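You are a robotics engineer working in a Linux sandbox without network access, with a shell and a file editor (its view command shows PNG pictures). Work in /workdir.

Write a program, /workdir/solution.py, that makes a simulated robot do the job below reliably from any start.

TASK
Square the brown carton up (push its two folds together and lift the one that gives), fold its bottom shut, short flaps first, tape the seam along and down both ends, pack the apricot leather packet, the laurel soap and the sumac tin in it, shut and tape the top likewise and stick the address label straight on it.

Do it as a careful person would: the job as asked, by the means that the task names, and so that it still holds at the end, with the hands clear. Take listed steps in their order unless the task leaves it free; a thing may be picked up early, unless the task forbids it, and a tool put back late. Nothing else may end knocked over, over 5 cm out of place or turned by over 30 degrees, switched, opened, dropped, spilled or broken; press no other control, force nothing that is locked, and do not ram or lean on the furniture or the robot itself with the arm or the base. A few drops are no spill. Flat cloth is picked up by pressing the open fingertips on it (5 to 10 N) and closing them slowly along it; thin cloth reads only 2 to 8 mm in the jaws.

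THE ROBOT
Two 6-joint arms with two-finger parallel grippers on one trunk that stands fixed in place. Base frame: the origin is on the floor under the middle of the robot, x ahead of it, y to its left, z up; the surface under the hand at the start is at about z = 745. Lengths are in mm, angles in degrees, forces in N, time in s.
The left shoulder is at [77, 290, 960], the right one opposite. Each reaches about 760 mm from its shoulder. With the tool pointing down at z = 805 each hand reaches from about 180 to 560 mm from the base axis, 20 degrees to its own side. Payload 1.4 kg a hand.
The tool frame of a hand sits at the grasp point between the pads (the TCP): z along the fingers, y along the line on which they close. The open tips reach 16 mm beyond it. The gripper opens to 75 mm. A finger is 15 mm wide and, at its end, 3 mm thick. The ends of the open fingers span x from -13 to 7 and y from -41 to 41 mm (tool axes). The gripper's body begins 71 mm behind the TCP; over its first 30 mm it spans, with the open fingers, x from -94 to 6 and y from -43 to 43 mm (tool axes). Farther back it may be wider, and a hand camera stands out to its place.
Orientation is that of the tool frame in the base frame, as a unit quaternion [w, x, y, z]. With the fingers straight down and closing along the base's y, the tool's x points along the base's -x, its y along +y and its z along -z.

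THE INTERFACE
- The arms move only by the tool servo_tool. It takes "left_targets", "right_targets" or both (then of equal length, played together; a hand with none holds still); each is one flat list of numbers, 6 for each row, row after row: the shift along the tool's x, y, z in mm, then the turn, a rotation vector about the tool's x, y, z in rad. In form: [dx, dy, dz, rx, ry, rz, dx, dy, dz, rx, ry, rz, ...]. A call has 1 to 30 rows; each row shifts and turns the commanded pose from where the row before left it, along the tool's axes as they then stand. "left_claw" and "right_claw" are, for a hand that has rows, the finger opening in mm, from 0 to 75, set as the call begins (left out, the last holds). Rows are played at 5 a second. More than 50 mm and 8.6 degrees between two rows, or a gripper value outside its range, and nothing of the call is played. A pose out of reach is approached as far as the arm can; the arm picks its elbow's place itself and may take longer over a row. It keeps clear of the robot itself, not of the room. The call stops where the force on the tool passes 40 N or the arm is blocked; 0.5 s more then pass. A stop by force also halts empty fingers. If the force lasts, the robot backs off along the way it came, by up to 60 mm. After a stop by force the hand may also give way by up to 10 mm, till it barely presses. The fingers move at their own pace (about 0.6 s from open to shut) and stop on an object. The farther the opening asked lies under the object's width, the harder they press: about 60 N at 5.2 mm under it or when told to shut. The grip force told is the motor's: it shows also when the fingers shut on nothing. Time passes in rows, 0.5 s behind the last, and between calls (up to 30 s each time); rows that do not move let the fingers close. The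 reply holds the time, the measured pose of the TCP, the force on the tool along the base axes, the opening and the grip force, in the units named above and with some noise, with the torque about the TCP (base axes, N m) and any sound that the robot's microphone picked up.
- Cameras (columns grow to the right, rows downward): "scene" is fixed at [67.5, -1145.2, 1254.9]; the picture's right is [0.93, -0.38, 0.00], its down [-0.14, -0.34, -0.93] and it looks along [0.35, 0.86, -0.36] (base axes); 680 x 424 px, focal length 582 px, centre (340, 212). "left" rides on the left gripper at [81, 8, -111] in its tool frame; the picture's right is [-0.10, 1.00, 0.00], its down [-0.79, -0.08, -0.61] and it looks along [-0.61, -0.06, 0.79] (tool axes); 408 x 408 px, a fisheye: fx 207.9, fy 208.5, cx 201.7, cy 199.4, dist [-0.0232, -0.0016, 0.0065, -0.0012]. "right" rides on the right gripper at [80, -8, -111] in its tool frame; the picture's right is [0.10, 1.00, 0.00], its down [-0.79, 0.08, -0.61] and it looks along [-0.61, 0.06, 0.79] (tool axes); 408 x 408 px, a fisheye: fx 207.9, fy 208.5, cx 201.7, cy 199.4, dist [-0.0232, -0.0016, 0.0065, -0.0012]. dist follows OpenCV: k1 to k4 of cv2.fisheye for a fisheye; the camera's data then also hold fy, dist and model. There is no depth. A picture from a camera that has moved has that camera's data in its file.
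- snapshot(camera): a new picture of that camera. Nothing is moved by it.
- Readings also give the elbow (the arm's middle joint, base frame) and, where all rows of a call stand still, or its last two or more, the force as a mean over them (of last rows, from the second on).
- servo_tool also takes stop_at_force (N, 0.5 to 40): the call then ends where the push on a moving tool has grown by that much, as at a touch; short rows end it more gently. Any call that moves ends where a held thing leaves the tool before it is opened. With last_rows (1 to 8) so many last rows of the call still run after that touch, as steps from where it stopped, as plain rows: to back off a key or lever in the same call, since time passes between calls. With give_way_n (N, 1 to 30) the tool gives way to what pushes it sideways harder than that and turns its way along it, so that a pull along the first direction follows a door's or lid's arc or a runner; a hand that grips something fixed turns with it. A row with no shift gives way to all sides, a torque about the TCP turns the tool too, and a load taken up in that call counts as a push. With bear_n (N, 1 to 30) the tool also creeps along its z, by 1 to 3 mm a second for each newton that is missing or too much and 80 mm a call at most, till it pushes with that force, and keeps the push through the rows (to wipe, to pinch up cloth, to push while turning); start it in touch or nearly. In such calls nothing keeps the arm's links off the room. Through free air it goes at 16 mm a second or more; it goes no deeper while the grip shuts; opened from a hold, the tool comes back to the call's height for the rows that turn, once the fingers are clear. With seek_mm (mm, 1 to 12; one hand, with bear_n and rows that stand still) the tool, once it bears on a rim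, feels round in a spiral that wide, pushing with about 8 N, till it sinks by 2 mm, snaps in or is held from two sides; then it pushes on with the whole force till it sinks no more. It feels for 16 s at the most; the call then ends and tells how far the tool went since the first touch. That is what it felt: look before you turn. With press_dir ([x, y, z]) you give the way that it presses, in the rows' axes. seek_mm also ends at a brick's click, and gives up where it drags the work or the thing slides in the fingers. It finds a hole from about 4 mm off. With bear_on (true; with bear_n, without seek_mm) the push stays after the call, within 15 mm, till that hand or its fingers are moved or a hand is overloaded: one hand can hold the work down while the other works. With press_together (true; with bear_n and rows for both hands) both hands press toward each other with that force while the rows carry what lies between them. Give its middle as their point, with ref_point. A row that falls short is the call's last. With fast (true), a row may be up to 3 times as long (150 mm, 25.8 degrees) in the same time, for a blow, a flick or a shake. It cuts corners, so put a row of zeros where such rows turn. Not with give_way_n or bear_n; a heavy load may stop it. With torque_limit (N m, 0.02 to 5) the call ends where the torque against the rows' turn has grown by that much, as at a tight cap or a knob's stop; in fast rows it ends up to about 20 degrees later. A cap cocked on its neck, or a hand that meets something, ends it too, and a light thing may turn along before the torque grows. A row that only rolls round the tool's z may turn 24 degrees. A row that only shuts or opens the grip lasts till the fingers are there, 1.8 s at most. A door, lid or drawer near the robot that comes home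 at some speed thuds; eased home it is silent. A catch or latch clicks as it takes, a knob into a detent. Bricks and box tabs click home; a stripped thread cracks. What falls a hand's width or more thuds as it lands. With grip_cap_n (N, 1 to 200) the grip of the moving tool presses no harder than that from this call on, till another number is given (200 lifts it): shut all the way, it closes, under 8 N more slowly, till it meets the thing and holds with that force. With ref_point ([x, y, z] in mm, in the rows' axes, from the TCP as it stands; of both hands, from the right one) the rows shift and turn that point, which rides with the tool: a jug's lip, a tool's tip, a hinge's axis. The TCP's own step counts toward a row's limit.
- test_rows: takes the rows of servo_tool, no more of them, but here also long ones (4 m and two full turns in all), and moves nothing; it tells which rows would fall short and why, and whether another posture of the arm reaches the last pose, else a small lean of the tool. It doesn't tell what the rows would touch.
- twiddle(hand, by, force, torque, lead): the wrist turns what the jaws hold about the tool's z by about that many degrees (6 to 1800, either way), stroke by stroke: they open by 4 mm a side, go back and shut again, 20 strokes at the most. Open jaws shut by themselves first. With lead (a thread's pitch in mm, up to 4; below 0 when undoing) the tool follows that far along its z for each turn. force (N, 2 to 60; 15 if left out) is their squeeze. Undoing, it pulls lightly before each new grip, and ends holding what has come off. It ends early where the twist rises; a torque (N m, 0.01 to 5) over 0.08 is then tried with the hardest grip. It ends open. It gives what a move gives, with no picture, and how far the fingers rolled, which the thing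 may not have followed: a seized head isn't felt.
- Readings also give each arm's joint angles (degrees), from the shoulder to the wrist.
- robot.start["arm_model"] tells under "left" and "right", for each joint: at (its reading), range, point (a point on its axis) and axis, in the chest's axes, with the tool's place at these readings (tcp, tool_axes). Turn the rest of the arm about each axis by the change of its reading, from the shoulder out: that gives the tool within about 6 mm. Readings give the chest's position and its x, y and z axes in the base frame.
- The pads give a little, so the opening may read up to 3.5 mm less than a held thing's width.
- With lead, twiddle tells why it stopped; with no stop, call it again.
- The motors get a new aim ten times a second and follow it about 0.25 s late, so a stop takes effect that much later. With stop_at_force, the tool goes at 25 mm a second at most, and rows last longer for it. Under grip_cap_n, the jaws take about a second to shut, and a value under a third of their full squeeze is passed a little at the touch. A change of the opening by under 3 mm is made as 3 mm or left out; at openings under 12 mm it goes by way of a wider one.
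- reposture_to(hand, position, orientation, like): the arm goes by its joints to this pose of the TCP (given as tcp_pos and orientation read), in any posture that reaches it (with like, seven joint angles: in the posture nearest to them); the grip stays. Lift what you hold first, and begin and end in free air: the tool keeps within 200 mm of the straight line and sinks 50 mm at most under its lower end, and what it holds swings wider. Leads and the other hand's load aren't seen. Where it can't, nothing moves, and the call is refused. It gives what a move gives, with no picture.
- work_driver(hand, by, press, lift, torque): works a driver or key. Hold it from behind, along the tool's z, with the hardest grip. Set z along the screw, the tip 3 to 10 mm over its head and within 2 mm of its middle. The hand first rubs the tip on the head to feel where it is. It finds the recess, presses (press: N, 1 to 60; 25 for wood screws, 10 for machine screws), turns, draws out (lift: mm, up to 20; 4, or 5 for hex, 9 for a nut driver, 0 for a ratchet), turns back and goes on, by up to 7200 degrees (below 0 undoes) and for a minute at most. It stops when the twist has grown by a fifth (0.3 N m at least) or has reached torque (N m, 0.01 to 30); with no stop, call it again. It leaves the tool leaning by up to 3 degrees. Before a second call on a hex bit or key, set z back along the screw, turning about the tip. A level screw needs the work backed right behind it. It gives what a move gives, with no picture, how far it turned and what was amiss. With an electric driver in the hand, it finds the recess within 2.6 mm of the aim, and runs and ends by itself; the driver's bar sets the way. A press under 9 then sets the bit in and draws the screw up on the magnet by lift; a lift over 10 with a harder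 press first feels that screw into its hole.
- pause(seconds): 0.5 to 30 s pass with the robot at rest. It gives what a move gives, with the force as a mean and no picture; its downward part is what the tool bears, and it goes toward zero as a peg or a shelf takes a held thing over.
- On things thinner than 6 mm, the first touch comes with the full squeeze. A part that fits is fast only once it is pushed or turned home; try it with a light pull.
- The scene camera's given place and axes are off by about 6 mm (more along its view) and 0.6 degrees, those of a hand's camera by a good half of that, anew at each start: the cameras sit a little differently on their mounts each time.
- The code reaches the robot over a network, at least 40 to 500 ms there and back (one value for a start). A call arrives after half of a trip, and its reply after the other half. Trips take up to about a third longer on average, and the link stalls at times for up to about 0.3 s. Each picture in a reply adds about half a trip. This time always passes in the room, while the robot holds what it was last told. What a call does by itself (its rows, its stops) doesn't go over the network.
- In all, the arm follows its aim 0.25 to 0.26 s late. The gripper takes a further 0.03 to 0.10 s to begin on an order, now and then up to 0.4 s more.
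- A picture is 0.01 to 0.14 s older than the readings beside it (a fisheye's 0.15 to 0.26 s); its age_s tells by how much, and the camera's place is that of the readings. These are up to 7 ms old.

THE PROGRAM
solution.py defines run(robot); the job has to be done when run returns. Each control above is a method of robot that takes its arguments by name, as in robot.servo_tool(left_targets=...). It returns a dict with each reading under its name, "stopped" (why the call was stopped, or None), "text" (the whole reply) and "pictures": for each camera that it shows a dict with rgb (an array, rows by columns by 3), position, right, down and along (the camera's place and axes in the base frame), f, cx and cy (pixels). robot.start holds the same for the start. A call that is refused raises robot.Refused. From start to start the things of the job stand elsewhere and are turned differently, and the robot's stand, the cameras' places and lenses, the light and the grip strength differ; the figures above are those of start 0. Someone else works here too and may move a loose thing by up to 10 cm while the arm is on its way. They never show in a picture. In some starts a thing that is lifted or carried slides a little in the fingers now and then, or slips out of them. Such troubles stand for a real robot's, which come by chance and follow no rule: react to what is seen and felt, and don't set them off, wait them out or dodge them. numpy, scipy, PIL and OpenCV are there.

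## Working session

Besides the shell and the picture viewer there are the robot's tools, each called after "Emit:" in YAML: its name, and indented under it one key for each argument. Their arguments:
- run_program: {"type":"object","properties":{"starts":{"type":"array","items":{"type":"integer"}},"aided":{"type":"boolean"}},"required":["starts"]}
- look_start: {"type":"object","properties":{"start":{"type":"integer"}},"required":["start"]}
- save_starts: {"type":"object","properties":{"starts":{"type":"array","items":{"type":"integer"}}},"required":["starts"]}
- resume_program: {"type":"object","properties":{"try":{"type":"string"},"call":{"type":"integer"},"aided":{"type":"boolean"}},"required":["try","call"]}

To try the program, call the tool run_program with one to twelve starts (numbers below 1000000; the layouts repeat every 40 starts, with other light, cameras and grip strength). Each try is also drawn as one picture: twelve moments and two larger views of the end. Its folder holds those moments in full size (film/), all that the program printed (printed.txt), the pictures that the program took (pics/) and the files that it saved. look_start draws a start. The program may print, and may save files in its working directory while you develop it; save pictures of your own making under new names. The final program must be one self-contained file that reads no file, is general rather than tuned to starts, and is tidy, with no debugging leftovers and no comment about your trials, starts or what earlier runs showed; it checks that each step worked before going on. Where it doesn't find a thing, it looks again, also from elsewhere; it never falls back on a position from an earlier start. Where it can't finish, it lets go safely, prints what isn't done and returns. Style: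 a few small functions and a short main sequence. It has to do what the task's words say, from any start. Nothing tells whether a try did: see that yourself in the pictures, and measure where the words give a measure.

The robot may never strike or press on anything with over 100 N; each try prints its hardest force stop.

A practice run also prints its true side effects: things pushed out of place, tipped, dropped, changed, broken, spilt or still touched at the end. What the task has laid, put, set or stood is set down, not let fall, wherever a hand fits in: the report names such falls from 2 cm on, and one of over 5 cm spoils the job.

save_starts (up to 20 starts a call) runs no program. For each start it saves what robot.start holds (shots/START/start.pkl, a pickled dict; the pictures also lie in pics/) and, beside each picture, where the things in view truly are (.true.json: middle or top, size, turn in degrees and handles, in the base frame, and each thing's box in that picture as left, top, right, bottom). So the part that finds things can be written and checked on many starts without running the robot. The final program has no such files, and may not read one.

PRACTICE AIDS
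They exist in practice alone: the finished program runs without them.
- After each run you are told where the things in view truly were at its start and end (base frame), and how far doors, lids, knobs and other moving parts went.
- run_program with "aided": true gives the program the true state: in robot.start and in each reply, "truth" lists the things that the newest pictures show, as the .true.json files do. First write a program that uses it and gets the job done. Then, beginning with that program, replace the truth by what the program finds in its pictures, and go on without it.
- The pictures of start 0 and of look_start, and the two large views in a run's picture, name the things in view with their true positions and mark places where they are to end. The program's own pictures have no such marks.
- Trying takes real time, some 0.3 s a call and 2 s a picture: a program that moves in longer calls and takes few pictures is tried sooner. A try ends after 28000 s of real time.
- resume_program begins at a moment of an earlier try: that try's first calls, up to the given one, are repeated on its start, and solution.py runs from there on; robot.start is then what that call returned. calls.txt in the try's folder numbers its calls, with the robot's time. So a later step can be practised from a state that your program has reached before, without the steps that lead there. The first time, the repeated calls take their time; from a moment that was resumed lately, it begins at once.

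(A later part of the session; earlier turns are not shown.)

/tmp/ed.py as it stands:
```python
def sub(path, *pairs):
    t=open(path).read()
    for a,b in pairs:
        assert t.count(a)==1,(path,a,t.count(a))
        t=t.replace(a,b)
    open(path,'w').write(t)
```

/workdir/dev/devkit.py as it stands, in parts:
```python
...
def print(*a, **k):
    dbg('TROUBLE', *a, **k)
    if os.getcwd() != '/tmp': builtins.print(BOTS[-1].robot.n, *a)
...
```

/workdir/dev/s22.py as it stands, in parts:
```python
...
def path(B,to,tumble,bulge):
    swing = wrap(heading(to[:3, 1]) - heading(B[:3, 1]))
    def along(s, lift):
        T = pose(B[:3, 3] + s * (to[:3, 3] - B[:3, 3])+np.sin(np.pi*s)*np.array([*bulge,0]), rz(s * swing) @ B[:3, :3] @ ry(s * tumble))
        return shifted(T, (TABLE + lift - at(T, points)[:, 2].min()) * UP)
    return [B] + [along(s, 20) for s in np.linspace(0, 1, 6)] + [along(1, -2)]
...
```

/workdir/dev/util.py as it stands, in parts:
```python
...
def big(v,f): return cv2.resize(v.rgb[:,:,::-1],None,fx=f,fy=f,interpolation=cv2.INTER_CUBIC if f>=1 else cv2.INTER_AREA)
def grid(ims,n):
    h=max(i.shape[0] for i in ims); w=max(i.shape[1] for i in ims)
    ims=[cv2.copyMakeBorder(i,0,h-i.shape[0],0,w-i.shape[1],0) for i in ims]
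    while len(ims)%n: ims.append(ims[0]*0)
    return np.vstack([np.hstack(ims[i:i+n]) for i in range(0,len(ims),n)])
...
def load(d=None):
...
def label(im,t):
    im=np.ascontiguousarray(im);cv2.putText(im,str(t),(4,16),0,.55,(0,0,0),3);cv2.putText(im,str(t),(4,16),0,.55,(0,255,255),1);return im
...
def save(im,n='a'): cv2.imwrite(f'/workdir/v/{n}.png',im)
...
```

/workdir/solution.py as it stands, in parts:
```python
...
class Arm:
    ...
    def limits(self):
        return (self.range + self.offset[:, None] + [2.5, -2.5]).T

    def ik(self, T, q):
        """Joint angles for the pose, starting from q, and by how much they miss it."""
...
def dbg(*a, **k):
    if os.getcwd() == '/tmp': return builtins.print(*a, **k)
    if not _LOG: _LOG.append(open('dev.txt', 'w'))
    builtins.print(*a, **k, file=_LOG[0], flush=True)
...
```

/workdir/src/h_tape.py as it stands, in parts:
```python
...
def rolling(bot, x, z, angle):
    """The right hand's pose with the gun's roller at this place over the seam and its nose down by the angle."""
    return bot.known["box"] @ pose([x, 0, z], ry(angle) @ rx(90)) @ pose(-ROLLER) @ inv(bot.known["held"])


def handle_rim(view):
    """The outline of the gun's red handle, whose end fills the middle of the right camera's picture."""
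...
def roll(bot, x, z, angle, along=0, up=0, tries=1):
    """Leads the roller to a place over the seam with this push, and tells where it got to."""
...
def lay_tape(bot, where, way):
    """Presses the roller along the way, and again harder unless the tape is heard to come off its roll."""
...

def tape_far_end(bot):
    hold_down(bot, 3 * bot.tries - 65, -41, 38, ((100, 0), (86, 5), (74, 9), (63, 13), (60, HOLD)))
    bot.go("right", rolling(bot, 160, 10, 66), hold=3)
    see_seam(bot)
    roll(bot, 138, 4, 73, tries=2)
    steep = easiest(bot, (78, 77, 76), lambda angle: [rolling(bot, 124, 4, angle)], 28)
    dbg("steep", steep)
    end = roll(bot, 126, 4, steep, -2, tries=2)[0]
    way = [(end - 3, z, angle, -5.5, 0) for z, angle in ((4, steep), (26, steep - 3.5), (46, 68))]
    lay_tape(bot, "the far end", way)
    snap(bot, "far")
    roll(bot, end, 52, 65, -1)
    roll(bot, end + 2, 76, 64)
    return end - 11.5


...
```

```bash
cd /workdir; cat src/d_trays.py src/m_main.py; sed -n 1,60p src/f_square.py; grep -n "easiest" src/*.py; cat dev/util.py; cat dev/s37.py | head -40
```

```text
# ---------------------------------------------------------------- making room

def rim_grips(name):
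    """Poses of a hand that pinches a tray's rim, in the tray's frame; those near the middle of a side come first."""
    size = TRAYS[name][3]
    for along, tilt, about, flip in itertools.product((0, 30, -30, 70, -70, 105, -105), (0, 22, 40),
                                                      (0, 90, 180, 270), (0, 180)):
        length, width = size[::-1] if about % 180 else size
        if abs(along) < length / 2 - 25:
            yield pose(R=rz(about)) @ tip([along, width / 2 - 3, 5], hand(flip, tilt), x=3 * (tilt > 0))


def drag_tray(bot, name, to):
    """Pinches a tray's rim, slides the tray with the things on it, and looks where it got to."""
    def ways():
        for grip in rim_grips(name):
            lever = np.cross((T @ grip)[:3, 3] - T[:3, 3], way)[2]
            if abs(lever) < 115 and (T @ grip)[1, 3] > bot.known["edge"] + 10:
                if bot.ease(side, [to @ grip, back(to @ grip, 60)], set(bot.room) - {"trunk", "wall"}) > 10:
                    yield [back(T @ grip, 60), T @ grip]

    side, T = TRAYS[name][0], bot.known[name]
    way = unit(to[:3, 3] - T[:3, 3])
    bot.go(other(side), REST)
    bot.grip(side, 18)
    above, grip = bot.choose(side, ways(), (name, "table"), enough=4, least=-6)
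    dbg("rim", at(inv(T), grip[:3, 3]), (inv(T) @ grip)[:3, 2])
    bot.go(side, above)
    bot.settle(side, back(grip, 25))
    bot.move(**{side: grip, side + "_push": -(3 + bot.tries) * UP}, speed=30, hold=2)
    if not 2 < bot.grip(side, 0, 5) < 12:
        raise Trouble(f"the {name}'s rim is not between the fingers")
    bot.arm[side].carry(name)
    snap(bot, "rim")
    end = to @ inv(T) @ grip
    bot.move(**{side: blend(grip, end, 0.1), side + "_push": 3 * way}, speed=20)
    bot.move(**{side: end}, speed=30, spin=6, hold=3)
    snap(bot, "slid")
    bot.move(**{side: end @ inv(bot.arm[side].true()) @ end}, speed=30, spin=6, hold=3)
    guess = bot.arm[side].true() @ inv(grip) @ T
    snap(bot, "slid")
    let_go(bot, side, 18)
    guess = pose([*guess[:2, 3], TABLE], rz(heading(guess[:3, 0])))
    note_tray(bot, name, guess)
    see_tray(bot, name)


def note_tray(bot, name, T):
    shift = pose([*T[:2, 3], TABLE], T[:3, :3]) @ inv(bot.known[name])
    for thing in {name, *TRAYS[name][1]} & set(bot.room):
        note(bot, thing, shift @ bot.known[thing])


def see_tray(bot, name):
    T = bot.known[name]
    views = [peek(bot, TRAYS[name][0], T[:3, 3], 320, rolls) for rolls in ((40, 20, 0), (-40, -20, 0))]
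    T, quality = search(views, T, PARTS[name], [blend(*bot.known["moves"][name], s) for s in np.linspace(0, 1, 9)])
    dbg(name, T[:3, 3], heading(T[:3, 0]).round(), round(quality, 2))
    if quality < 0.3:
        raise Trouble(f"the {name} is not to be seen")
    note_tray(bot, name, T)


def bring_tray(bot, name, to):
    def astray():
        return np.linalg.norm(at(bot.known[name], rim) - at(to, rim), axis=1).max()

    rim = outline(PARTS[name])[0]
    for allowed in (22, 32):
        if astray() > allowed:
            drag_tray(bot, name, to)
    if astray() > 42:
        raise Trouble(f"the {name} does not slide")


def make_room(bot):
    """Slides the gun's tray aside if it cramps the work, and the other one nearer if the packet is out of reach."""
    known = bot.known
    bot.meet(REST, REST, (0, 0))
    if "moves" not in known:
        known["moves"], T = {}, known["gun tray"]
        if at(T, outline(PARTS["gun tray"])[0])[:, 1].max() > -190:
            square = rz(180 * round(heading(T[:3, 0]) / 180))
            known["moves"]["gun tray"] = T, pose([min(T[0, 3], 470), max(-345, known["edge"] + 55), TABLE], square)
        elif handiness(bot, roomy_place(bot, known["carton"])) < 10:
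            known["moves"]["gun tray"] = T, shifted(T, [0, -40, 0])
        beyond = np.linalg.norm(known["packet"][:2, 3] - [60, 300]) - 520
        if beyond > 25:
            known["moves"]["label tray"] = known["label tray"], shifted(known["label tray"], [-1.1 * beyond, 0, 0])
    for name, (_, to) in known["moves"].items():
        if bot.tries:
            see_tray(bot, name)
        bring_tray(bot, name, to)


def push_carton_aside(bot):
    """Pushes the carton to the left with two fingertips, if the gun's tray or its handle's swing needs the room."""
    known, needed = bot.known, []
    if "box" not in known:
        return
    if "gun tray" in known["moves"]:
        needed.append(at(known["moves"]["gun tray"][0], outline(PARTS["gun tray"])[0])[:, 1].max() + 15)
    if gap(known["rack"], known["gun home"])[1] > 60:
        needed.append(known["gun tray"][1, 3] + 270)
    B, way = known["box"], max(needed, default=-np.inf) - outline(bot.room["carton"])[0][:, 1].min()
    if way > 0:
        start, by = backstop(B), (way + 12) * B[:3, 1] / B[1, 1]
        bot.meet(REST, shifted(start, -25 * B[:3, 1]), (None, 70))
        bot.move(right=[start, shifted(start, by)], speed=40, hold=2)
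        bot.move(right=shifted(start, by - 30 * B[:3, 1]))
        note_box(bot, shifted(B, by), bot.known["upper"])
        see_box(bot)


def return_trays(bot):
    for name, (home, _) in bot.known.get("moves", {}).items():
        see_tray(bot, name)
        bring_tray(bot, name, home)


# ---------------------------------------------------------------- the job

STEPS = {
    "looking over the table": (survey, make_room, rack_gun),
    "squaring the carton up": (hook_flap, lift_wall, push_folds, stand_up),
    "folding its bottom shut": (fold_short, fold_long),
    "taping its bottom": (tape,),
    "turning it over": (lay_on_end, set_upright),
    "packing it": (pack,),
    "folding its top shut": (fold_short, fold_long),
    "taping its top": (tape,),
    "sticking the label on": (stick_label,),
}
TIDYING = {
    "clearing the trays' places": (put_gun, push_carton_aside),
    "putting the tape gun back": (return_gun,),
    "putting the trays back": (return_trays,),
}


def free_hand(bot, side):
    """Stops pushing, puts down what the hand holds (but for the gun and the label) and draws the hand back."""
    arm = bot.arm[side]
    bot.move(**{side: arm.true(), side + "_push": 0 * UP}, stop_at_force=40)
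    if arm.thing == "gun":
        roller = at(arm.goal, arm.contact)
        out = shifted(arm.goal, 15 * unit(roller - bot.known.get("box", arm.goal)[:3, 3]))
        bot.move(right=[out, shifted(out, np.clip(TABLE + 270 - roller[2], 0, 150) * UP)], stop_at_force=40)
        return
    if arm.thing != "label":
        if arm.weight:
            bot.move(**{side: shifted(arm.goal, (TABLE + 20 - arm.goal[2, 3]) * UP)}, speed=25, stop_at_force=8)
        if arm.thing or 1.5 < arm.width < 30:
            bot.grip(side, min(arm.width + 20, 75), grip_cap_n=200)
        arm.carry()
    ways = ([shifted(back(arm.goal, out), up * UP)] for out, up in ((70, 0), (50, 50), (0, 70), (30, 0)))
    bot.move(**{side: bot.choose(side, ways, least=-30)}, speed=50, stop_at_force=25)


def park(bot, side):
    if side == "right":
        put_gun(bot)
    bot.go(side, REST)


def retreat(bot):
    """Gets both hands clear of the work; one may have to wait for the other."""
    for action, side in itertools.product((free_hand, park, park), SIDES[::-1]):
        with contextlib.suppress(Trouble, bot.robot.Refused):
            action(bot, side)


def persist(bot, action):
    """Does one action, which checks its own result; after a failure, looks at the carton anew and tries again."""
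    for bot.tries in range(4):
        try:
            if bot.tries and "corner" in bot.known:
                see_box(bot, bend=10) if "box" in bot.known else see_tube(bot)
            action(bot)
            return True
        except (Trouble, bot.robot.Refused) as trouble:
            print(f"{action.__name__}: {trouble}")
            dbg([f.name for f in traceback.extract_tb(trouble.__traceback__)][1:])
            snap(bot, "trouble")
            retreat(bot)
    return False


def run(robot):
    bot, missing = Robot(robot), []
    for name, actions in STEPS.items():
        if missing or not all(persist(bot, action) for action in actions):
            missing.append(name)
    missing += [name for name, actions in TIDYING.items() if not all(persist(bot, action) for action in actions)]
    retreat(bot)
    print("Not done: " + "; ".join(missing) if missing else "Done.")


# ---------------------------------------------------------------- squaring the carton up

def facing(C, bearing, tilt, roll=0):
    """A hand's orientation, with its bearing counted from the way the lying carton's top points."""
    return C[:3, :3] @ hand(90 + bearing, tilt, roll)


def at_edge(C, tilt, v, z, opening=28):
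    """The right hand with its lower fingertip at the near edge of the flat carton C."""
    R = facing(C, np.clip(-70 - heading(C[:3, 0]), 0, 15), tilt, -90)
    return tip(at(C, [115, v, z]), R, y=-np.sign(R[2, 1]) * (opening / 2 + 1.5))


def at_flap(C, dip, radius, corner, bent=None):
    """The right hand on the upper long flap, when that is bent up and the walls have opened to the corner angle."""
    p = [-35, -55.5, 9] + rx(bent or -dip) @ [0, -radius, 0] + ry(-corner) @ [150, 0, 0]
    return tip(at(C, p), C[:3, :3] @ rx(-dip) @ rz(25) @ hand(90, 90, -90))


def on_flat(C, z):
    """The left hand on the middle of the flat carton."""
    p = at(C, [52, 13, z])
    return tip(p, facing(C, -25, max(25, tilt_for("left", p))))


def at_left_fold(C, u, z, lean, v=0):
    return tip(at(C, [u, v, z]), C[:3, :3] @ ry(-lean) @ hand(90, 10))


def on_left_wall(C, corner, height):
    u, _, z = [-110, 0, BOARD] + ry(-corner) @ [15, 0, BOARD + height]
    return at_left_fold(C, u, z, 14, -40)


def at_right_fold(C, corner, lean, slide=0.0):
    edge = [110 + slide + BOARD * np.sin(np.radians(corner)), 5, BOARD + 2] + ry(-corner) @ [150, 0, 0]
    tilt = np.interp(lean, [12, 40], [max(15, tilt_for("right", at(C, [265, 0, 0]))), 32])
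    R = C[:3, :3] @ ry(-lean) @ hand(90, tilt)
    return pose(at(C, edge) - R @ [-1, 4.5, -2], R)


def over_right_fold(C, corner):
    return shifted(at_right_fold(C, corner, 10, 14), 30 * UP)


def see_flat(bot):
    C = bot.known["carton"]
    views = [peek(bot, side, at(C, [u, -20, 0]), 300) for side, u in zip(SIDES, (-30, 190))]
    C, score, quality = find(views, "carton", near=C[:2, 3], reach=(330, 400))
    dbg("flat", C[:2, 3], heading(C[:3, 0]).round(), round(score, 2), round(quality, 2))
    if score < 0.8 or quality < 0.35:
        raise Trouble("the flat carton is not to be seen")
    return note(bot, "carton", C)


def handiness(bot, C):
    """The least room that the flat carton and the hands that open it would have at C."""
    poses = {"left": [on_flat(C, 50), at_left_fold(C, -126, 0, 5), on_left_wall(C, 2, 0)],
src/f_square.py:117:def easiest(bot, angles, poses, enough=6):
src/f_square.py:129:    tilt = easiest(bot, (48, 44, 40, 36), lambda tilt: [at_edge(C, tilt, -143, z) for z in (32, -2)])
src/f_square.py:159:    dip = easiest(bot, (44, 48, 52, 56), lambda dip: [at_flap(C, dip, 98, start, bent), at_flap(C, dip, 40, 46)])
src/h_tape.py:251:    steep = easiest(bot, (78, 77, 76), lambda angle: [rolling(bot, 124, 4, angle)], 28)
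import sys,json,glob,os
for _f in sorted(glob.glob('/workdir/src/[a-y]_*.py')): exec(compile(open(_f).read(),_f,'exec'))
import pickle,traceback
dbg=print
np.set_printoptions(precision=1, suppress=True, linewidth=200)
def start(st): return pickle.load(open(f'/workdir/shots/{st%40}/start.pkl','rb'))
def truth(st):
    T={}
    for c in ('scene','left','right'):
        for t in json.load(open(f'/workdir/shots/{st%40}/pics/000_{c}.true.json'))['things']: T[t['name']]=t
    return T
def line(im,v,A,B,f=1,col=(0,255,0)):
    uv=(v.pixels(np.linspace(A,B,20))+.5)*f-.5
    cv2.polylines(im,[np.round(np.clip(uv,-5000,5000)*16).astype(np.int32)],False,col,1,cv2.LINE_AA,4)
def big(v,f): return cv2.resize(v.rgb[:,:,::-1],None,fx=f,fy=f,interpolation=cv2.INTER_CUBIC if f>=1 else cv2.INTER_AREA)
def grid(ims,n):
    h=max(i.shape[0] for i in ims); w=max(i.shape[1] for i in ims)
    ims=[cv2.copyMakeBorder(i,0,h-i.shape[0],0,w-i.shape[1],0) for i in ims]
    while len(ims)%n: ims.append(ims[0]*0)
    return np.vstack([np.hstack(ims[i:i+n]) for i in range(0,len(ims),n)])
def lastrun(k=-1): return sorted(glob.glob('/workdir/runs/*_start*'),key=lambda s:(int(s.split('/')[-1].split('_')[0]),os.path.getmtime(s)))[k]
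def fix_arm(a):
    a.twist = np.zeros((6, 4, 4)); a.twist[:, :3, :3] = np.cross(np.eye(3), a.axis[:, None]); a.twist[:, :3, 3] = np.cross(a.point, a.axis)
    a.load = getattr(a, 'load', []); a.rise = getattr(a, 'rise', 0.); a.tint = getattr(a, 'tint', np.array([.24, .36, 4.58]))
def fakebot(st=14):
    return Robot(type('S',(),dict(start=start(st))))
def load(d=None):
    d=d or lastrun()
    if not d.startswith('/'): d=sorted(glob.glob('/workdir/runs/'+d+'*'))[0]
    L=pickle.load(open(d+'/log.pkl','rb'));arms={}
    for s in SIDES: arms[s]=Arm.__new__(Arm);arms[s].__dict__.update(L['arms'][s]);fix_arm(arms[s])
    V=[]
    for x in L['views']:
        v=View.__new__(View);v.__dict__.update(x);v.arm=arms.get(x['arm']);v.balls=getattr(v,'balls',[]);v.covered=getattr(v,'covered',[]);V.append(v)
    return V,arms,L['log']
def label(im,t):
    im=np.ascontiguousarray(im);cv2.putText(im,str(t),(4,16),0,.55,(0,0,0),3);cv2.putText(im,str(t),(4,16),0,.55,(0,255,255),1);return im
def ortho(v,B,x0,x1,y0,y1,z,res=.5,step=20):
    X,Y=np.meshgrid(np.arange(x0,x1,res),np.arange(y1,y0,-res))
    im=cv2.remap(np.ascontiguousarray(v.rgb[:,:,::-1]),v.pixels(at(B,np.dstack([X,Y,X*0+z]))).astype(np.float32),None,cv2.INTER_CUBIC)
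    for x in range(int(np.ceil(x0/step))*step,x1,step):
        for y in range(int(np.ceil(y0/step))*step,y1,step): cv2.circle(im,(int((x-x0)/res),int((y1-y)/res)),2 if x%100==0 and y%100==0 else 1,(255,255,0),-1)
        cv2.putText(im,str(x),(int((x-x0)/res)-10,10),0,.35,(255,255,255))
    for y in range(int(np.ceil(y0/step))*step,y1,step): cv2.putText(im,str(y),(0,int((y1-y)/res)+4),0,.35,(255,255,255))
    return im
def save(im,n='a'): cv2.imwrite(f'/workdir/v/{n}.png',im)
def sheet(d=None,n=4,crop=(100,60,560,424),f=.8,sel=None,name='a'):
    V,_,_=load(d);ims=[]
    for v in (V if sel is None else V[sel]):
        if v.arm is None: im=v.rgb[crop[1]:crop[3],crop[0]:crop[2],::-1]
        else: im=v.rgb[:crop[3]-crop[1],:,::-1]
        ims.append(label(cv2.resize(im,None,fx=f,fy=f,interpolation=cv2.INTER_AREA if f<1 else cv2.INTER_CUBIC),f"{v.n} {getattr(v,'tag','')}"))
    save(grid(ims,n),name)
def mosaic(V,x0,x1,y0,y1,z,res=1.,step=50):
    X,Y=np.meshgrid(np.arange(x0,x1,res),np.arange(y1,y0,-res)); st=[]
    for v in V:
        if v.arm is None: continue
        uv=v.pixels(np.dstack([X,Y,X*0+z])).astype(np.float32)
        im=cv2.remap(v.rgb,uv,None,cv2.INTER_CUBIC).astype(np.float32); im[cv2.remap(v.clear(),uv,None,cv2.INTER_NEAREST)==0]=np.nan; st.append(im)
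    import warnings; warnings.simplefilter('ignore')
    im=np.nan_to_num(np.nanmedian(np.array(st),0)).astype(np.uint8)[:,:,::-1].copy()
    for x in range(int(np.ceil(x0/step))*step,x1,step):
        for y in range(int(np.ceil(y0/step))*step,y1,step): cv2.circle(im,(int((x-x0)/res),int((y1-y)/res)),1,(255,255,0),-1)
        cv2.putText(im,str(x),(int((x-x0)/res)-10,10),0,.35,(255,255,255))
    for y in range(int(np.ceil(y0/step))*step,y1,step): cv2.putText(im,str(y),(0,int((y1-y)/res)+4),0,.35,(255,255,255))
    return im
STS=[0,1,5,8,9,11,14,18,21,33,35,37]
def alltruth(st,V=()):
    T=truth(st)
    for v in V:
        for t in v.truth or []: T[t['name']]=t
    if 'label feeder' not in T:
        t=T['address label']; T['label feeder']=dict(t,centre=at(pose(t['centre'],rz(t['yaw'])),[0,33,-38]))
    if 'brown carton' not in T:
        t=T['brown carton inside']; T['brown carton']=dict(t,centre=at(pose(t['top'],rz(t['yaw'])),[0,50,-76]))
    return T

def resurvey(st,run='043'):
    """recalibrates a stored survey with the present model"""
    V,arms,_=load(f'{run}_start{st}'); H=[v for v in V if v.arm][:24]
    for v in H: a=v.arm; v.q=v.motors+a.sag(v.motors)-a.FLEX*(v.aim-v.motors-v.sense*a.DRAG)/a.GIVE-a.LAG*v.sense; v.place()
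    n=calibrate(list(arms.values()),H); return H,arms,alltruth(st,V),n
def overlay(v,parts,f=2,col=(0,255,0),im=None):
    im=big(v,f) if im is None else im; P,t=outline(parts); ok=visible(v,P,parts)
    for p in (v.pixels(P[ok])+.5)*f-.5: cv2.circle(im,tuple(np.round(p*16).astype(int).tolist()),14,col,-1,cv2.LINE_AA,4)
    return im

def showfits(run=None,sel=None,f=1.,n=4,maxv=4):
    d=lastrun() if run is None else sorted(glob.glob('/workdir/runs/'+run+'*'))[0]
    V={v.n:v for v in load(d)[0]}; F=pickle.load(open(d+'/fits.pkl','rb')); ims=[]
    for i in (range(len(F)) if sel is None else sel):
        for k in F[i][0][:maxv]: ims.append(label(overlay(V[k],F[i][1],f)[:int(330*f)],f'{i}:{k}'))
    save(grid(ims,n))
def truebot(st):
    """a robot whose room comes from the truth of a start"""
    g=fakebot(st); T={}
    for d in sorted(glob.glob(f'/workdir/shots/{st%40}/pics/*.true.json')):
        for t in json.load(open(d))['things']: T[t['name']]=t
    P=lambda t,o=(0,0,0):pose([*t.get('centre',t.get('top'))[:2],745],rz(t['yaw']))@pose(o)
    K=dict(carton=P(T['brown carton inside'],[0,50,0]),gun=P(T['red tape gun'],[23,7,0]) if 'red tape gun' in T else P(T['laurel soap'])@pose([0,0,0],rz(86))@pose([87,-120,0]),label=P(T['address label']),soap=P(T['laurel soap']),tin=P(T['sumac tin']),packet=P(T['apricot leather packet']))
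    for n,X in K.items(): note(g,n,shifted(X,[-12,0,0]))
    k=g.known
    for n,(_,th,mid,_) in TRAYS.items(): note(g,n,k[th[0]]@pose(mid))
    k['edge']={1:-505,33:-520,9:-475,11:-475,35:-425,21:-376,37:-360}.get(st%40,-610)
    g.room['stand']=[block(pose([max(K['carton'][0,3]+190,660)-12,K['carton'][1,3]-75,745])@pose([0,0,0],ry(12))@pose([70,0,150]),160,440,330)]
    g.room['wall']=[block(pose([400,max(470,K['label'][1,3]+120,K['packet'][1,3]+60)+145,1000]),1600,200,1200)]
    for a in g.arm.values(): a.q=np.array(REST,float); a.goal=a.fk(a.q)
    return g

def felt(self):
    """The force that the hand exerts, from how far its motors lag."""
    F, points, dirs = self.chain(self.links() + self.offset)
    torque = self.strain() - np.cross(dirs, at(F, self.centre) - points) @ (self.weight * UP) / 1000
    trust = self.GIVE / self.DRAG
    levers = np.cross(dirs, at(F, self.contact) - points) / 1000
    return np.linalg.lstsq(levers * trust[:, None], torque * trust, rcond=None)[0]

Arm.felt = felt
def on_level(self, uv, z):
    ray = self.bearings(uv) @ self.T[:3, :3].T
    return self.T[:3, 3] + ray * (z - self.T[2, 3]) / np.minimum(ray[..., 2:], -1e-3)

View.on_level = on_level
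from util import *
def state(ck):
    d=pickle.load(open(f'/workdir/runs/{ck}.pkl','rb')); g=fakebot(0); g.room=d['room']; g.known=d['known']
    for s in SIDES: g.arm[s].__dict__.update(d['arms'][s])
    return g
if __name__=='__main__':
  for st in (0,6,27,19):
    g=state(f'078_start{st}/ck_lay_out'); C=g.known['carton']; a=g.arm['right']; a.width=28
    for z in (45,12,-2):
        q=g.posture('right',at_edge(C,-143,z)); c,r=a.balls(q); d=g.spaces(c,[n for n in g.room if n!='trunk'])[0]-r; k=d.argmin()
        print(st,z,q.round(),k,len(r),c[0,k].round(),r[k],d[k].round())
```

```bash
cd /workdir; cat /tmp/ed.py; sed -n 112,125p src/f_square.py; ls runs | tail -14; ls runs/089_start83 | head -50; grep -n "slid" runs/089_start83/dev.txt | tail
```

```text
def sub(path, *pairs):
    t=open(path).read()
    for a,b in pairs:
        assert t.count(a)==1,(path,a,t.count(a))
        t=t.replace(a,b)
    open(path,'w').write(t)
        slide_flat(bot, C, to)
        C = see_flat(bot)
    return C


def easiest(bot, angles, poses, enough=6):
    """The first of the angles at which the right hand gets through its poses with ease, else the best."""
    return max(angles, key=lambda angle: min(bot.ease("right", poses(angle), ("table", "carton", "left")), enough))


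def hook_flap(bot):
    """Hooks a finger under the upper long flap where it overhangs, pinches it and bends it up."""
    def bent(angle):
        _, v, height = rx(-angle) @ [0, -68, 0]
088_start47
088_start62
089_start159
089_start181
089_start235
089_start65
089_start68
089_start69
089_start70
089_start72
089_start74
089_start76
089_start83
089_start87
calls.txt
ck_0_survey.pkl
ck_10_lay_on_end.pkl
ck_11_set_upright.pkl
ck_12_pack.pkl
ck_13_fold_short.pkl
ck_14_fold_long.pkl
ck_16_put_gun.pkl
ck_17_push_carton_aside.pkl
ck_19_return_trays.pkl
ck_1_make_room.pkl
ck_2_rack_gun.pkl
ck_3_hook_flap.pkl
ck_4_lift_wall.pkl
ck_5_push_folds.pkl
ck_6_stand_up.pkl
ck_7_fold_short.pkl
ck_8_fold_long.pkl
ck_9_tape.pkl
dev.txt
film
film.png
fits.pkl
log.pkl
pics
printed.txt
solution.py
54:slid [-0.7 -0.1]
55:slid [-0.3 -0.6]
81:slid [-0.7  3. ]
109:slid [-0.4 -0.3]
178:slid [-69.8  82.7]
```

```bash
cd /workdir; cat > /tmp/e1.py <<'EOF'
import sys; sys.path.insert(0,'/tmp')
from ed import sub
sub('/workdir/src/f_square.py',
 ('def easiest(bot, angles, poses, enough=6):','def easiest(bot, angles, poses):'),
 ('("table", "carton", "left")), enough))','("table", "carton", "left")), 6))'))
sub('/workdir/src/h_tape.py',
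 ('''def tape_far_end(bot):
''','''def steepest(bot):
    """The steepest angle of the gun on the far wall at which the elbow is not stretched nor the wrist at its limit."""
    arm = bot.arm["right"]
    for angle in (78, 77, 76):
        q, miss = arm.ik(rolling(bot, 124, 4, angle), arm.q)
        if miss < 1 and q[2] > 38 and q[3] < arm.limits()[1][3] - 8:
            return angle
    return 75


def tape_far_end(bot):
'''),
 ('''    steep = easiest(bot, (78, 77, 76), lambda angle: [rolling(bot, 124, 4, angle)], 28)
    dbg("steep", steep)
    end = roll(bot, 126, 4, steep, -2, tries=2)[0]
    way = [(end - 3, z, angle, -5.5, 0) for z, angle in ((4, steep), (26, steep - 3.5), (46, 68))]
    lay_tape(bot, "the far end", way)
''','''    dbg("steep", steepest(bot))
    end = roll(bot, 126, 4, 75, -2, tries=2)[0]
    lay_tape(bot, "the far end", [(end - 3, z, angle, -5.5, 0) for z, angle in ((4, steepest(bot)), (26, 73), (46, 68))])
'''))
EOF
python3 /tmp/e1.py; grep -n "rolling(bot, 160" -A 12 src/h_tape.py; sed -n 170,185p runs/089_start83/dev.txt; cat runs/089_start83/printed.txt; diff <(grep -n "def tape_far_end" -A 16 runs/089_start83/solution.py | cut -d- -f2-) <(grep -n "def tape_far_end" -A 16 src/h_tape.py | cut -d- -f2-)
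```

```text
258:    bot.go("right", rolling(bot, 160, 10, 66), hold=3)
259-    see_seam(bot)
260-    roll(bot, 138, 4, 73, tries=2)
261-    dbg("steep", steepest(bot))
262-    end = roll(bot, 126, 4, 75, -2, tries=2)[0]
263-    lay_tape(bot, "the far end", [(end - 3, z, angle, -5.5, 0) for z, angle in ((4, steepest(bot)), (26, 73), (46, 68))])
264-    snap(bot, "far")
265-    roll(bot, end, 52, 65, -1)
266-    roll(bot, end + 2, 76, 64)
267-    return end - 11.5
268-
269-
270-def tape_seam(bot, edge):
14:1/-6 29:3/-5 43:1/-4 58:-1/-3 73:-2/-4 88:-5/-4 90:-3/-4 90:-3/-4 598 free l [437. -79. 863.] e[-0.  2. -5.] a1 P[ 0.1 -0.5 -0.5] w3 r [431. -92. 954.] e[2. 1. 0.] a0 P[ 0.   0.2 -0.2] w50
      soap[431 -22 765]y-164t0 Bt1 C[ 461 -131  802]y-165t90 Ft53 acket[451 -89 762]y-163t0 c tin[490  -7 765]y-55t0
11:-3/-7 26:3/-7 41:1/-6 56:-0/-5 71:-2/-6 86:-5/-7 90:-3/-6 90:-3/-6 619 free l [409. -34. 952.] e[ 1.  1. -2.] a0 P[-0.1 -0.3 -0.3] w50 r [ 451. -140.  853.] e[-1.  2.  1.] a0 P[ 0.1 -0.6  0.4] w70
      soap[432 -26 764]y-162t0 Bt53 C[ 463 -133  802]y-164t90 acket[453 -92 762]y-162t0 c tin[490  -9 765]y-53t0
box [0.488, 0.335, 0.397]
checkpoint 14_fold_long at call 629
629  l [ 361.   15. 1036.] e[1. 2. 3.] a0 P[-0.1 -0.4 -0.3] w50 r [ 339. -116. 1031.] e[-0. -0. -2.] a0 P[ 0.1  0.1 -0.1] w70
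gun [ 439.3 -493.   748.5] -9.0 1.36 0.59
slid [-69.8  82.7]
  call 647 STOP stopped in row 13 (right hand): the held thing left the tool; the commanded pose is now the measured one
  call 647 heard: thud, thud, thud
TROUBLE what the right hand held has slipped out
gun [ 356.5 -454.4  745.4] -23.0 0.98 0.65
TROUBLE tape: the right hand has no room to work
['tape', 'take_gun', 'lift_gun', 'rack_gun', 'shift_gun', 'choose']
656 trouble l [379. 368. 999.] e[-1.  0. -2.] a0 P[-0.3 -0.1  1.2] w50 r [ 430. -486.  883.] e[-1.  0.  0.] a0 P[-0.3  0.1  1. ] w50
447 what the right hand held has slipped out
647 what the right hand held has slipped out
655 tape: the right hand has no room to work
678 tape: the right hand has no room to work
701 tape: the right hand has no room to work
724 tape: the right hand has no room to work
733 GAVE UP tape
738 return_gun: the right hand has no room to work
761 return_gun: the right hand has no room to work
783 return_gun: the right hand has no room to work
806 return_gun: the right hand has no room to work
815 GAVE UP return_gun
823 Not done: taping its top; sticking the label on; putting the tape gun back
1c1
< 1795:def tape_far_end(bot):
---
> 256:def tape_far_end(bot):
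6,10c6,8
<     steep = easiest(bot, (78, 77, 76), lambda angle: [rolling(bot, 124, 4, angle)], 28)
<     dbg("steep", steep)
<     end = roll(bot, 126, 4, steep, -2, tries=2)[0]
<     way = [(end - 3, z, angle, -5.5, 0) for z, angle in ((4, steep), (26, steep - 3.5), (46, 68))]
<     lay_tape(bot, "the far end", way)
---
>     dbg("steep", steepest(bot))
>     end = roll(bot, 126, 4, 75, -2, tries=2)[0]
>     lay_tape(bot, "the far end", [(end - 3, z, angle, -5.5, 0) for z, angle in ((4, steepest(bot)), (26, 73), (46, 68))])
17a16,17
>     for x in np.arange(edge - 12, edge - 40, -9):
>         roll(bot, x, 80, 65, tries=2)
```

```bash
cd /workdir/dev; cat devkit.py; cat e40.py; cat all.py
```

```text
# ---- development only
import pickle, os, time, traceback
np.set_printoptions(precision=1, suppress=True, linewidth=200)
def felt(self):
    """The force that the hand exerts, from how far its motors lag."""
    F, points, dirs = self.chain(self.links() + self.offset)
    torque = self.strain() - np.cross(dirs, at(F, self.centre) - points) @ (self.weight * UP) / 1000
    trust = self.GIVE / self.DRAG
    levers = np.cross(dirs, at(F, self.contact) - points) / 1000
    return np.linalg.lstsq(levers * trust[:, None], torque * trust, rcond=None)[0]

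Arm.felt = felt
def on_level(self, uv, z):
    ray = self.bearings(uv) @ self.T[:3, :3].T
    return self.T[:3, 3] + ray * (z - self.T[2, 3]) / np.minimum(ray[..., 2:], -1e-3)

View.on_level = on_level
class Spy:
    """counts calls, logs replies"""
    def __init__(s, robot): s.r = robot; s.start = robot.start; s.n = 0; s.log = []; s.last = {}; s.Refused = getattr(robot, 'Refused', Exception)
    def __getattr__(s, name):
        def call(**a):
            r = getattr(s.r, name)(**a); s.n += 1; s.last = r
            s.log.append((s.n, name, {k: v for k, v in r.items() if k != 'pictures'}))
            if r.get('stopped') or 'out of reach' in r['text']: dbg('  call', s.n, 'STOP', r['stopped'] or [l for l in r['text'].split('\n') if 'reach' in l])
            for l in r['text'].split('\n'):
                if 'sound' in l or 'heard' in l or 'microphone' in l: dbg('  call', s.n, l)
            return r
        return call
VIEWS = []
_look = Robot.look
def _spy_look(self, name):
    v = _look(self, name); v.n = self.robot.n; v.name = name; v.truth = self.robot.last.get('truth'); v.hands = {s: a.true() for s, a in self.arm.items()}
    if v.arm: v.motors, v.sense, v.aim = v.arm.motors, v.arm.sense, v.arm.aim
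    VIEWS.append(v); return v
Robot.look = _spy_look
_send = Robot.send
def _spy_send(self, steps, options):
    ok = _send(self, steps, options); self.robot.log[-1][2]['sent'] = {s: a.sent for s, a in self.arm.items()}
    return ok
Robot.send = _spy_send
def view_dict(v):
    d = dict(v.__dict__); d['arm'] = v.arm.side if v.arm else None; return d
def dump(g):
    pickle.dump(dict(views=[view_dict(v) for v in VIEWS], log=g.robot.log, arms={s: a.__dict__ for s, a in g.arm.items()}), open('log.pkl', 'wb'))
def checkpoint(g, name, **state):
    pickle.dump(dict(n=g.robot.n, arms={s: dict(a.__dict__) for s, a in g.arm.items()}, state=state, room=g.room, known=g.known), open(f'ck_{name}.pkl', 'wb'))
    dbg('checkpoint', name, 'at call', g.robot.n)
def fix_arm(a):
    a.twist = np.zeros((6, 4, 4)); a.twist[:, :3, :3] = np.cross(np.eye(3), a.axis[:, None]); a.twist[:, :3, 3] = np.cross(a.point, a.axis)
    a.unsure = getattr(a, 'unsure', False); a.thing = getattr(a, 'thing', None); a.load = getattr(a, 'load', []); a.rise = getattr(a, 'rise', 0.); a.tint = getattr(a, 'tint', np.array([.24, .36, 4.58]))
def restore(robot, path):
    d = pickle.load(open(path, 'rb')); g = Robot.__new__(Robot); g.robot = Spy(robot); g.robot.n = d['n']; g.reply = robot.start; g.arm = {}; g.heard = ''; g.tries = 0
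    g.room = Robot(robot).room if 'arm_model' in robot.start else Robot(type('S', (), dict(start=pickle.load(open('/workdir/shots/0/start.pkl', 'rb'))))).room
    g.room.update(d.get('room', {})); g.known = d.get('known', {})
    for s in SIDES:
        g.arm[s] = Arm.__new__(Arm); g.arm[s].push = np.zeros(3); g.arm[s].sense = np.zeros(6); g.arm[s].carry(); g.arm[s].__dict__.update(d['arms'][s])
        fix_arm(g.arm[s])
        if 'aim' not in d['arms'][s]: g.arm[s].aim = g.arm[s].aim_for(g.arm[s].row())
    return g, d['state']
def tell(g, tag=''):
    out = [tag]
    for s, a in g.arm.items():
        out.append(f"{s[0]} {a.true()[:3,3].round()} e{(a.true()[:3,3]-a.goal[:3,3]).round()} a{gap(a.true(),a.goal)[1]:.0f} F{a.force.round()} w{a.width:.0f}")
    dbg(g.robot.n, *out)
SHORT = {'back bottom flap': 'Bb', 'front bottom flap': 'Fb', 'left bottom flap': 'Lb', 'right bottom flap': 'Rb', 'back top flap': 'Bt', 'front top flap': 'Ft', 'left top flap': 'Lt', 'right top flap': 'Rt', 'left wall': 'L', 'right wall': 'R', 'back wall': 'B'}
KNOWN = {}
def carton_truth(g, tag=''):
    out = []
    for t in g.robot.last.get('truth') or []:
        KNOWN[t['name']] = t
        n = t['name'].replace('brown carton', '').strip()
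        if n in SHORT: out.append(f"{SHORT[n]}{t['now']:.0f}")
        elif n == '': out.append(f"C{np.array(t['centre']).astype(int)}y{t['yaw']:.0f}t{t.get('tilt')}")
    dbg('   ', tag, *sorted(out))
def snap(g, tag='', cams=('scene',)):
    for c in cams: v = g.look(c); v.tag = tag
    tell(g, tag); carton_truth(g)
def tip_at(g, s, x=-1.0, y=0.0): return at(g.arm[s].true(), [x, y, 16])

def aim(g, side, eye, target, up=(1, 0, 0), off=22):
    """tool pose whose camera is at eye and has the target 'off' degrees above the picture's centre"""
    z = unit(np.subtract(target, eye)); R = axes(z, -np.asarray(up, float)) @ ry(37.6 - off)
    return pose(np.asarray(eye, float) - R @ [81, 8 if side == 'left' else -8, -111], R)
def tell(g, tag=''):
    out = [tag]
    for s, a in g.arm.items():
        if s in QUIET: continue
        out.append(f"{s[0]} {at(a.true(), a.contact).round()} e{(at(a.true(), a.contact)-at(a.goal, a.contact)).round()} a{gap(a.true(),a.goal)[1]:.0f} P{a.felt()} w{a.width:.0f}")
    dbg(g.robot.n, *out)
QUIET = set()
def carton_truth(g, tag='', seen={}):
    out = []
    for t in g.robot.last.get('truth') or []:
        KNOWN[t['name']] = t
        n = t['name'].replace('brown carton', '').strip()
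        if n in SHORT: k, s = SHORT[n], f"{t['now']:.0f}"
        elif n == '' or 'tray' not in n and 'door' not in n and n != 'inside' and 'centre' in t: k, s = n[-5:] or 'C', f"{np.array(t['centre']).astype(int)}y{t.get('yaw',0):.0f}t{t.get('tilt')}"
        else: continue
        if seen.get(k) != s.replace('-0', '0'): out.append(k + s)
        seen[k] = s.replace('-0', '0')
    if out: dbg('   ', tag, *sorted(out))
_fit = fit
def fit(views, model, spread):
    x, q = _fit(views, model, spread); FITS.append(([v.n for v in views], model(x), model(0 * x)))
    if VERBOSE: dbg('      fit', [v.n for v in views][-4:], x, round(q, 2))
    return x, q
FITS = []; VERBOSE = True
_dump = dump
def dump(g):
    _dump(g); pickle.dump(FITS, open('fits.pkl', 'wb'))
def stages(robot, *steps, ck=None, first=0):
    global VERBOSE
    g = restore(robot, f'/workdir/runs/{ck}.pkl')[0] if ck else Robot(Spy(robot)); BOTS.append(g)
    try:
        for k, step in enumerate(steps, first):
            VERBOSE = step is not survey
            if not persist(g, step): print('GAVE UP', step.__name__); break
            checkpoint(g, f'{k}_{step.__name__}'); tell(g); carton_truth(g)
    finally: dump(g)
def best_view(g, side, p, normal, n=6000):
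    """a posture whose camera sees the point p on a surface with this normal"""
    arm = g.arm[side]; lo, hi = arm.limits(); rng = np.random.default_rng(0); sgn = 1 if side == 'left' else -1
    def score(q):
        F = arm.chain(q)[0]; eye = F[:, :3, :3] @ [81, 8 * sgn, -111] + F[:, :3, 3]; d = p - eye; dist = np.linalg.norm(d, axis=1); d /= dist[:, None]
        loc = np.einsum('nij,ni->nj', F[:, :3, :3], d); off = np.degrees(np.arccos(loc @ unit([-.2, 0, .98])))
        return np.minimum(-(d @ normal), .8) / np.maximum(dist, 150) * 200 - np.maximum(off - 18, 0) * .02 - np.maximum(30 - g.clearance(side, q), 0) * .05
    q = rng.uniform(np.maximum(lo + 6, [-60, -50, 25, -80, 0, -115]), np.minimum(hi - 6, [80, 80, 160, 85, 180, 115]), (n, 6)); s = np.concatenate([score(p) for p in np.array_split(q, 60)])
    for sc in (10, 6, 3, 2):
        q = np.clip(np.repeat(q[np.argsort(-s)[:10]], 100, 0) + rng.normal(0, sc, (1000, 6)), np.maximum(lo + 6, [-90, -90, 25, -90, -90, -115]), hi - 6); s = np.concatenate([score(p) for p in np.array_split(q, 10)])
    dbg('view score', s.max().round(2), q[s.argmax()].round()); return q[s.argmax()]
def inspect(g):
    """pictures of both end walls and the top"""
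    B = g.known['box']; g.go('left', REST)
    for side, p, n in (('right', [-114, 0, 10], -B[:3, 0]), ('right', [114, 0, 10], B[:3, 0]), ('right', [0, 0, 59], UP)):
        try: g.go(side, best_view(g, side, at(B, p), n), hold=2); g.look(side).tag = 'inspect'
        except Trouble as e: dbg(e)
    dbg([t for t in g.robot.last.get('truth') or [] if 'address' in t['name']])
import builtins
_LOG = []
def dbg(*a, **k):
    if os.getcwd() == '/tmp': return builtins.print(*a, **k)
    if not _LOG: _LOG.append(open('dev.txt', 'w'))
    builtins.print(*a, **k, file=_LOG[0], flush=True)
def print(*a, **k):
    dbg('TROUBLE', *a, **k)
    if os.getcwd() != '/tmp': builtins.print(BOTS[-1].robot.n, *a)
BOTS = []
_persist, _run, _count = persist, run, itertools.count()
def persist(g, step):
    global VERBOSE
    BOTS.append(g); VERBOSE = False
    ok = _persist(g, step); k = next(_count)
    if ok: checkpoint(g, f'{k}_{step.__name__}'); tell(g); carton_truth(g)
    else: print('GAVE UP', step.__name__)
    return ok
def run(robot):
    try:
        _run(Spy(robot))
        if 'box' in BOTS[-1].known: inspect(BOTS[-1])
    finally: dump(BOTS[-1])
ALL = [a for acts in (*STEPS.values(), *TIDYING.values()) for a in acts] + [inspect]
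```

```bash
cd /workdir/dev; cat > s42.py <<'EOF'
from util import *
V,arms,log=load('089_start83')
S=[v for v in V if v.arm and v.arm.side=='right' and 630<v.n<650]
print([(v.n,round(v.opening)) for v in S])
ims=[]
for v in S:
    im=big(v,1.2)
    try:
        r=handle_rim(v); cv2.polylines(im,[(r*1.2).astype(np.int32)],True,(0,255,0),1)
    except Trouble: pass
    ims.append(label(im,v.n))
save(grid(ims[-3:],3))
EOF
python3 s42.py; grep -n "gun" ../src/c_vision.py | head
```

```text
[(633, 50), (635, 50), (643, 22), (646, 22)]
168:    "gun": (50, [("red", 0.7, 0, 0, 70, 0), ("orange", 0.6, 0, 0, 104, 0), ("red", 0.5, -122, -27.5, 125, 24)],
174:TRAYS = {"gun tray": ("right", ("gun", "soap", "tin"), (-35, 34, 0), (340, 250)),
```

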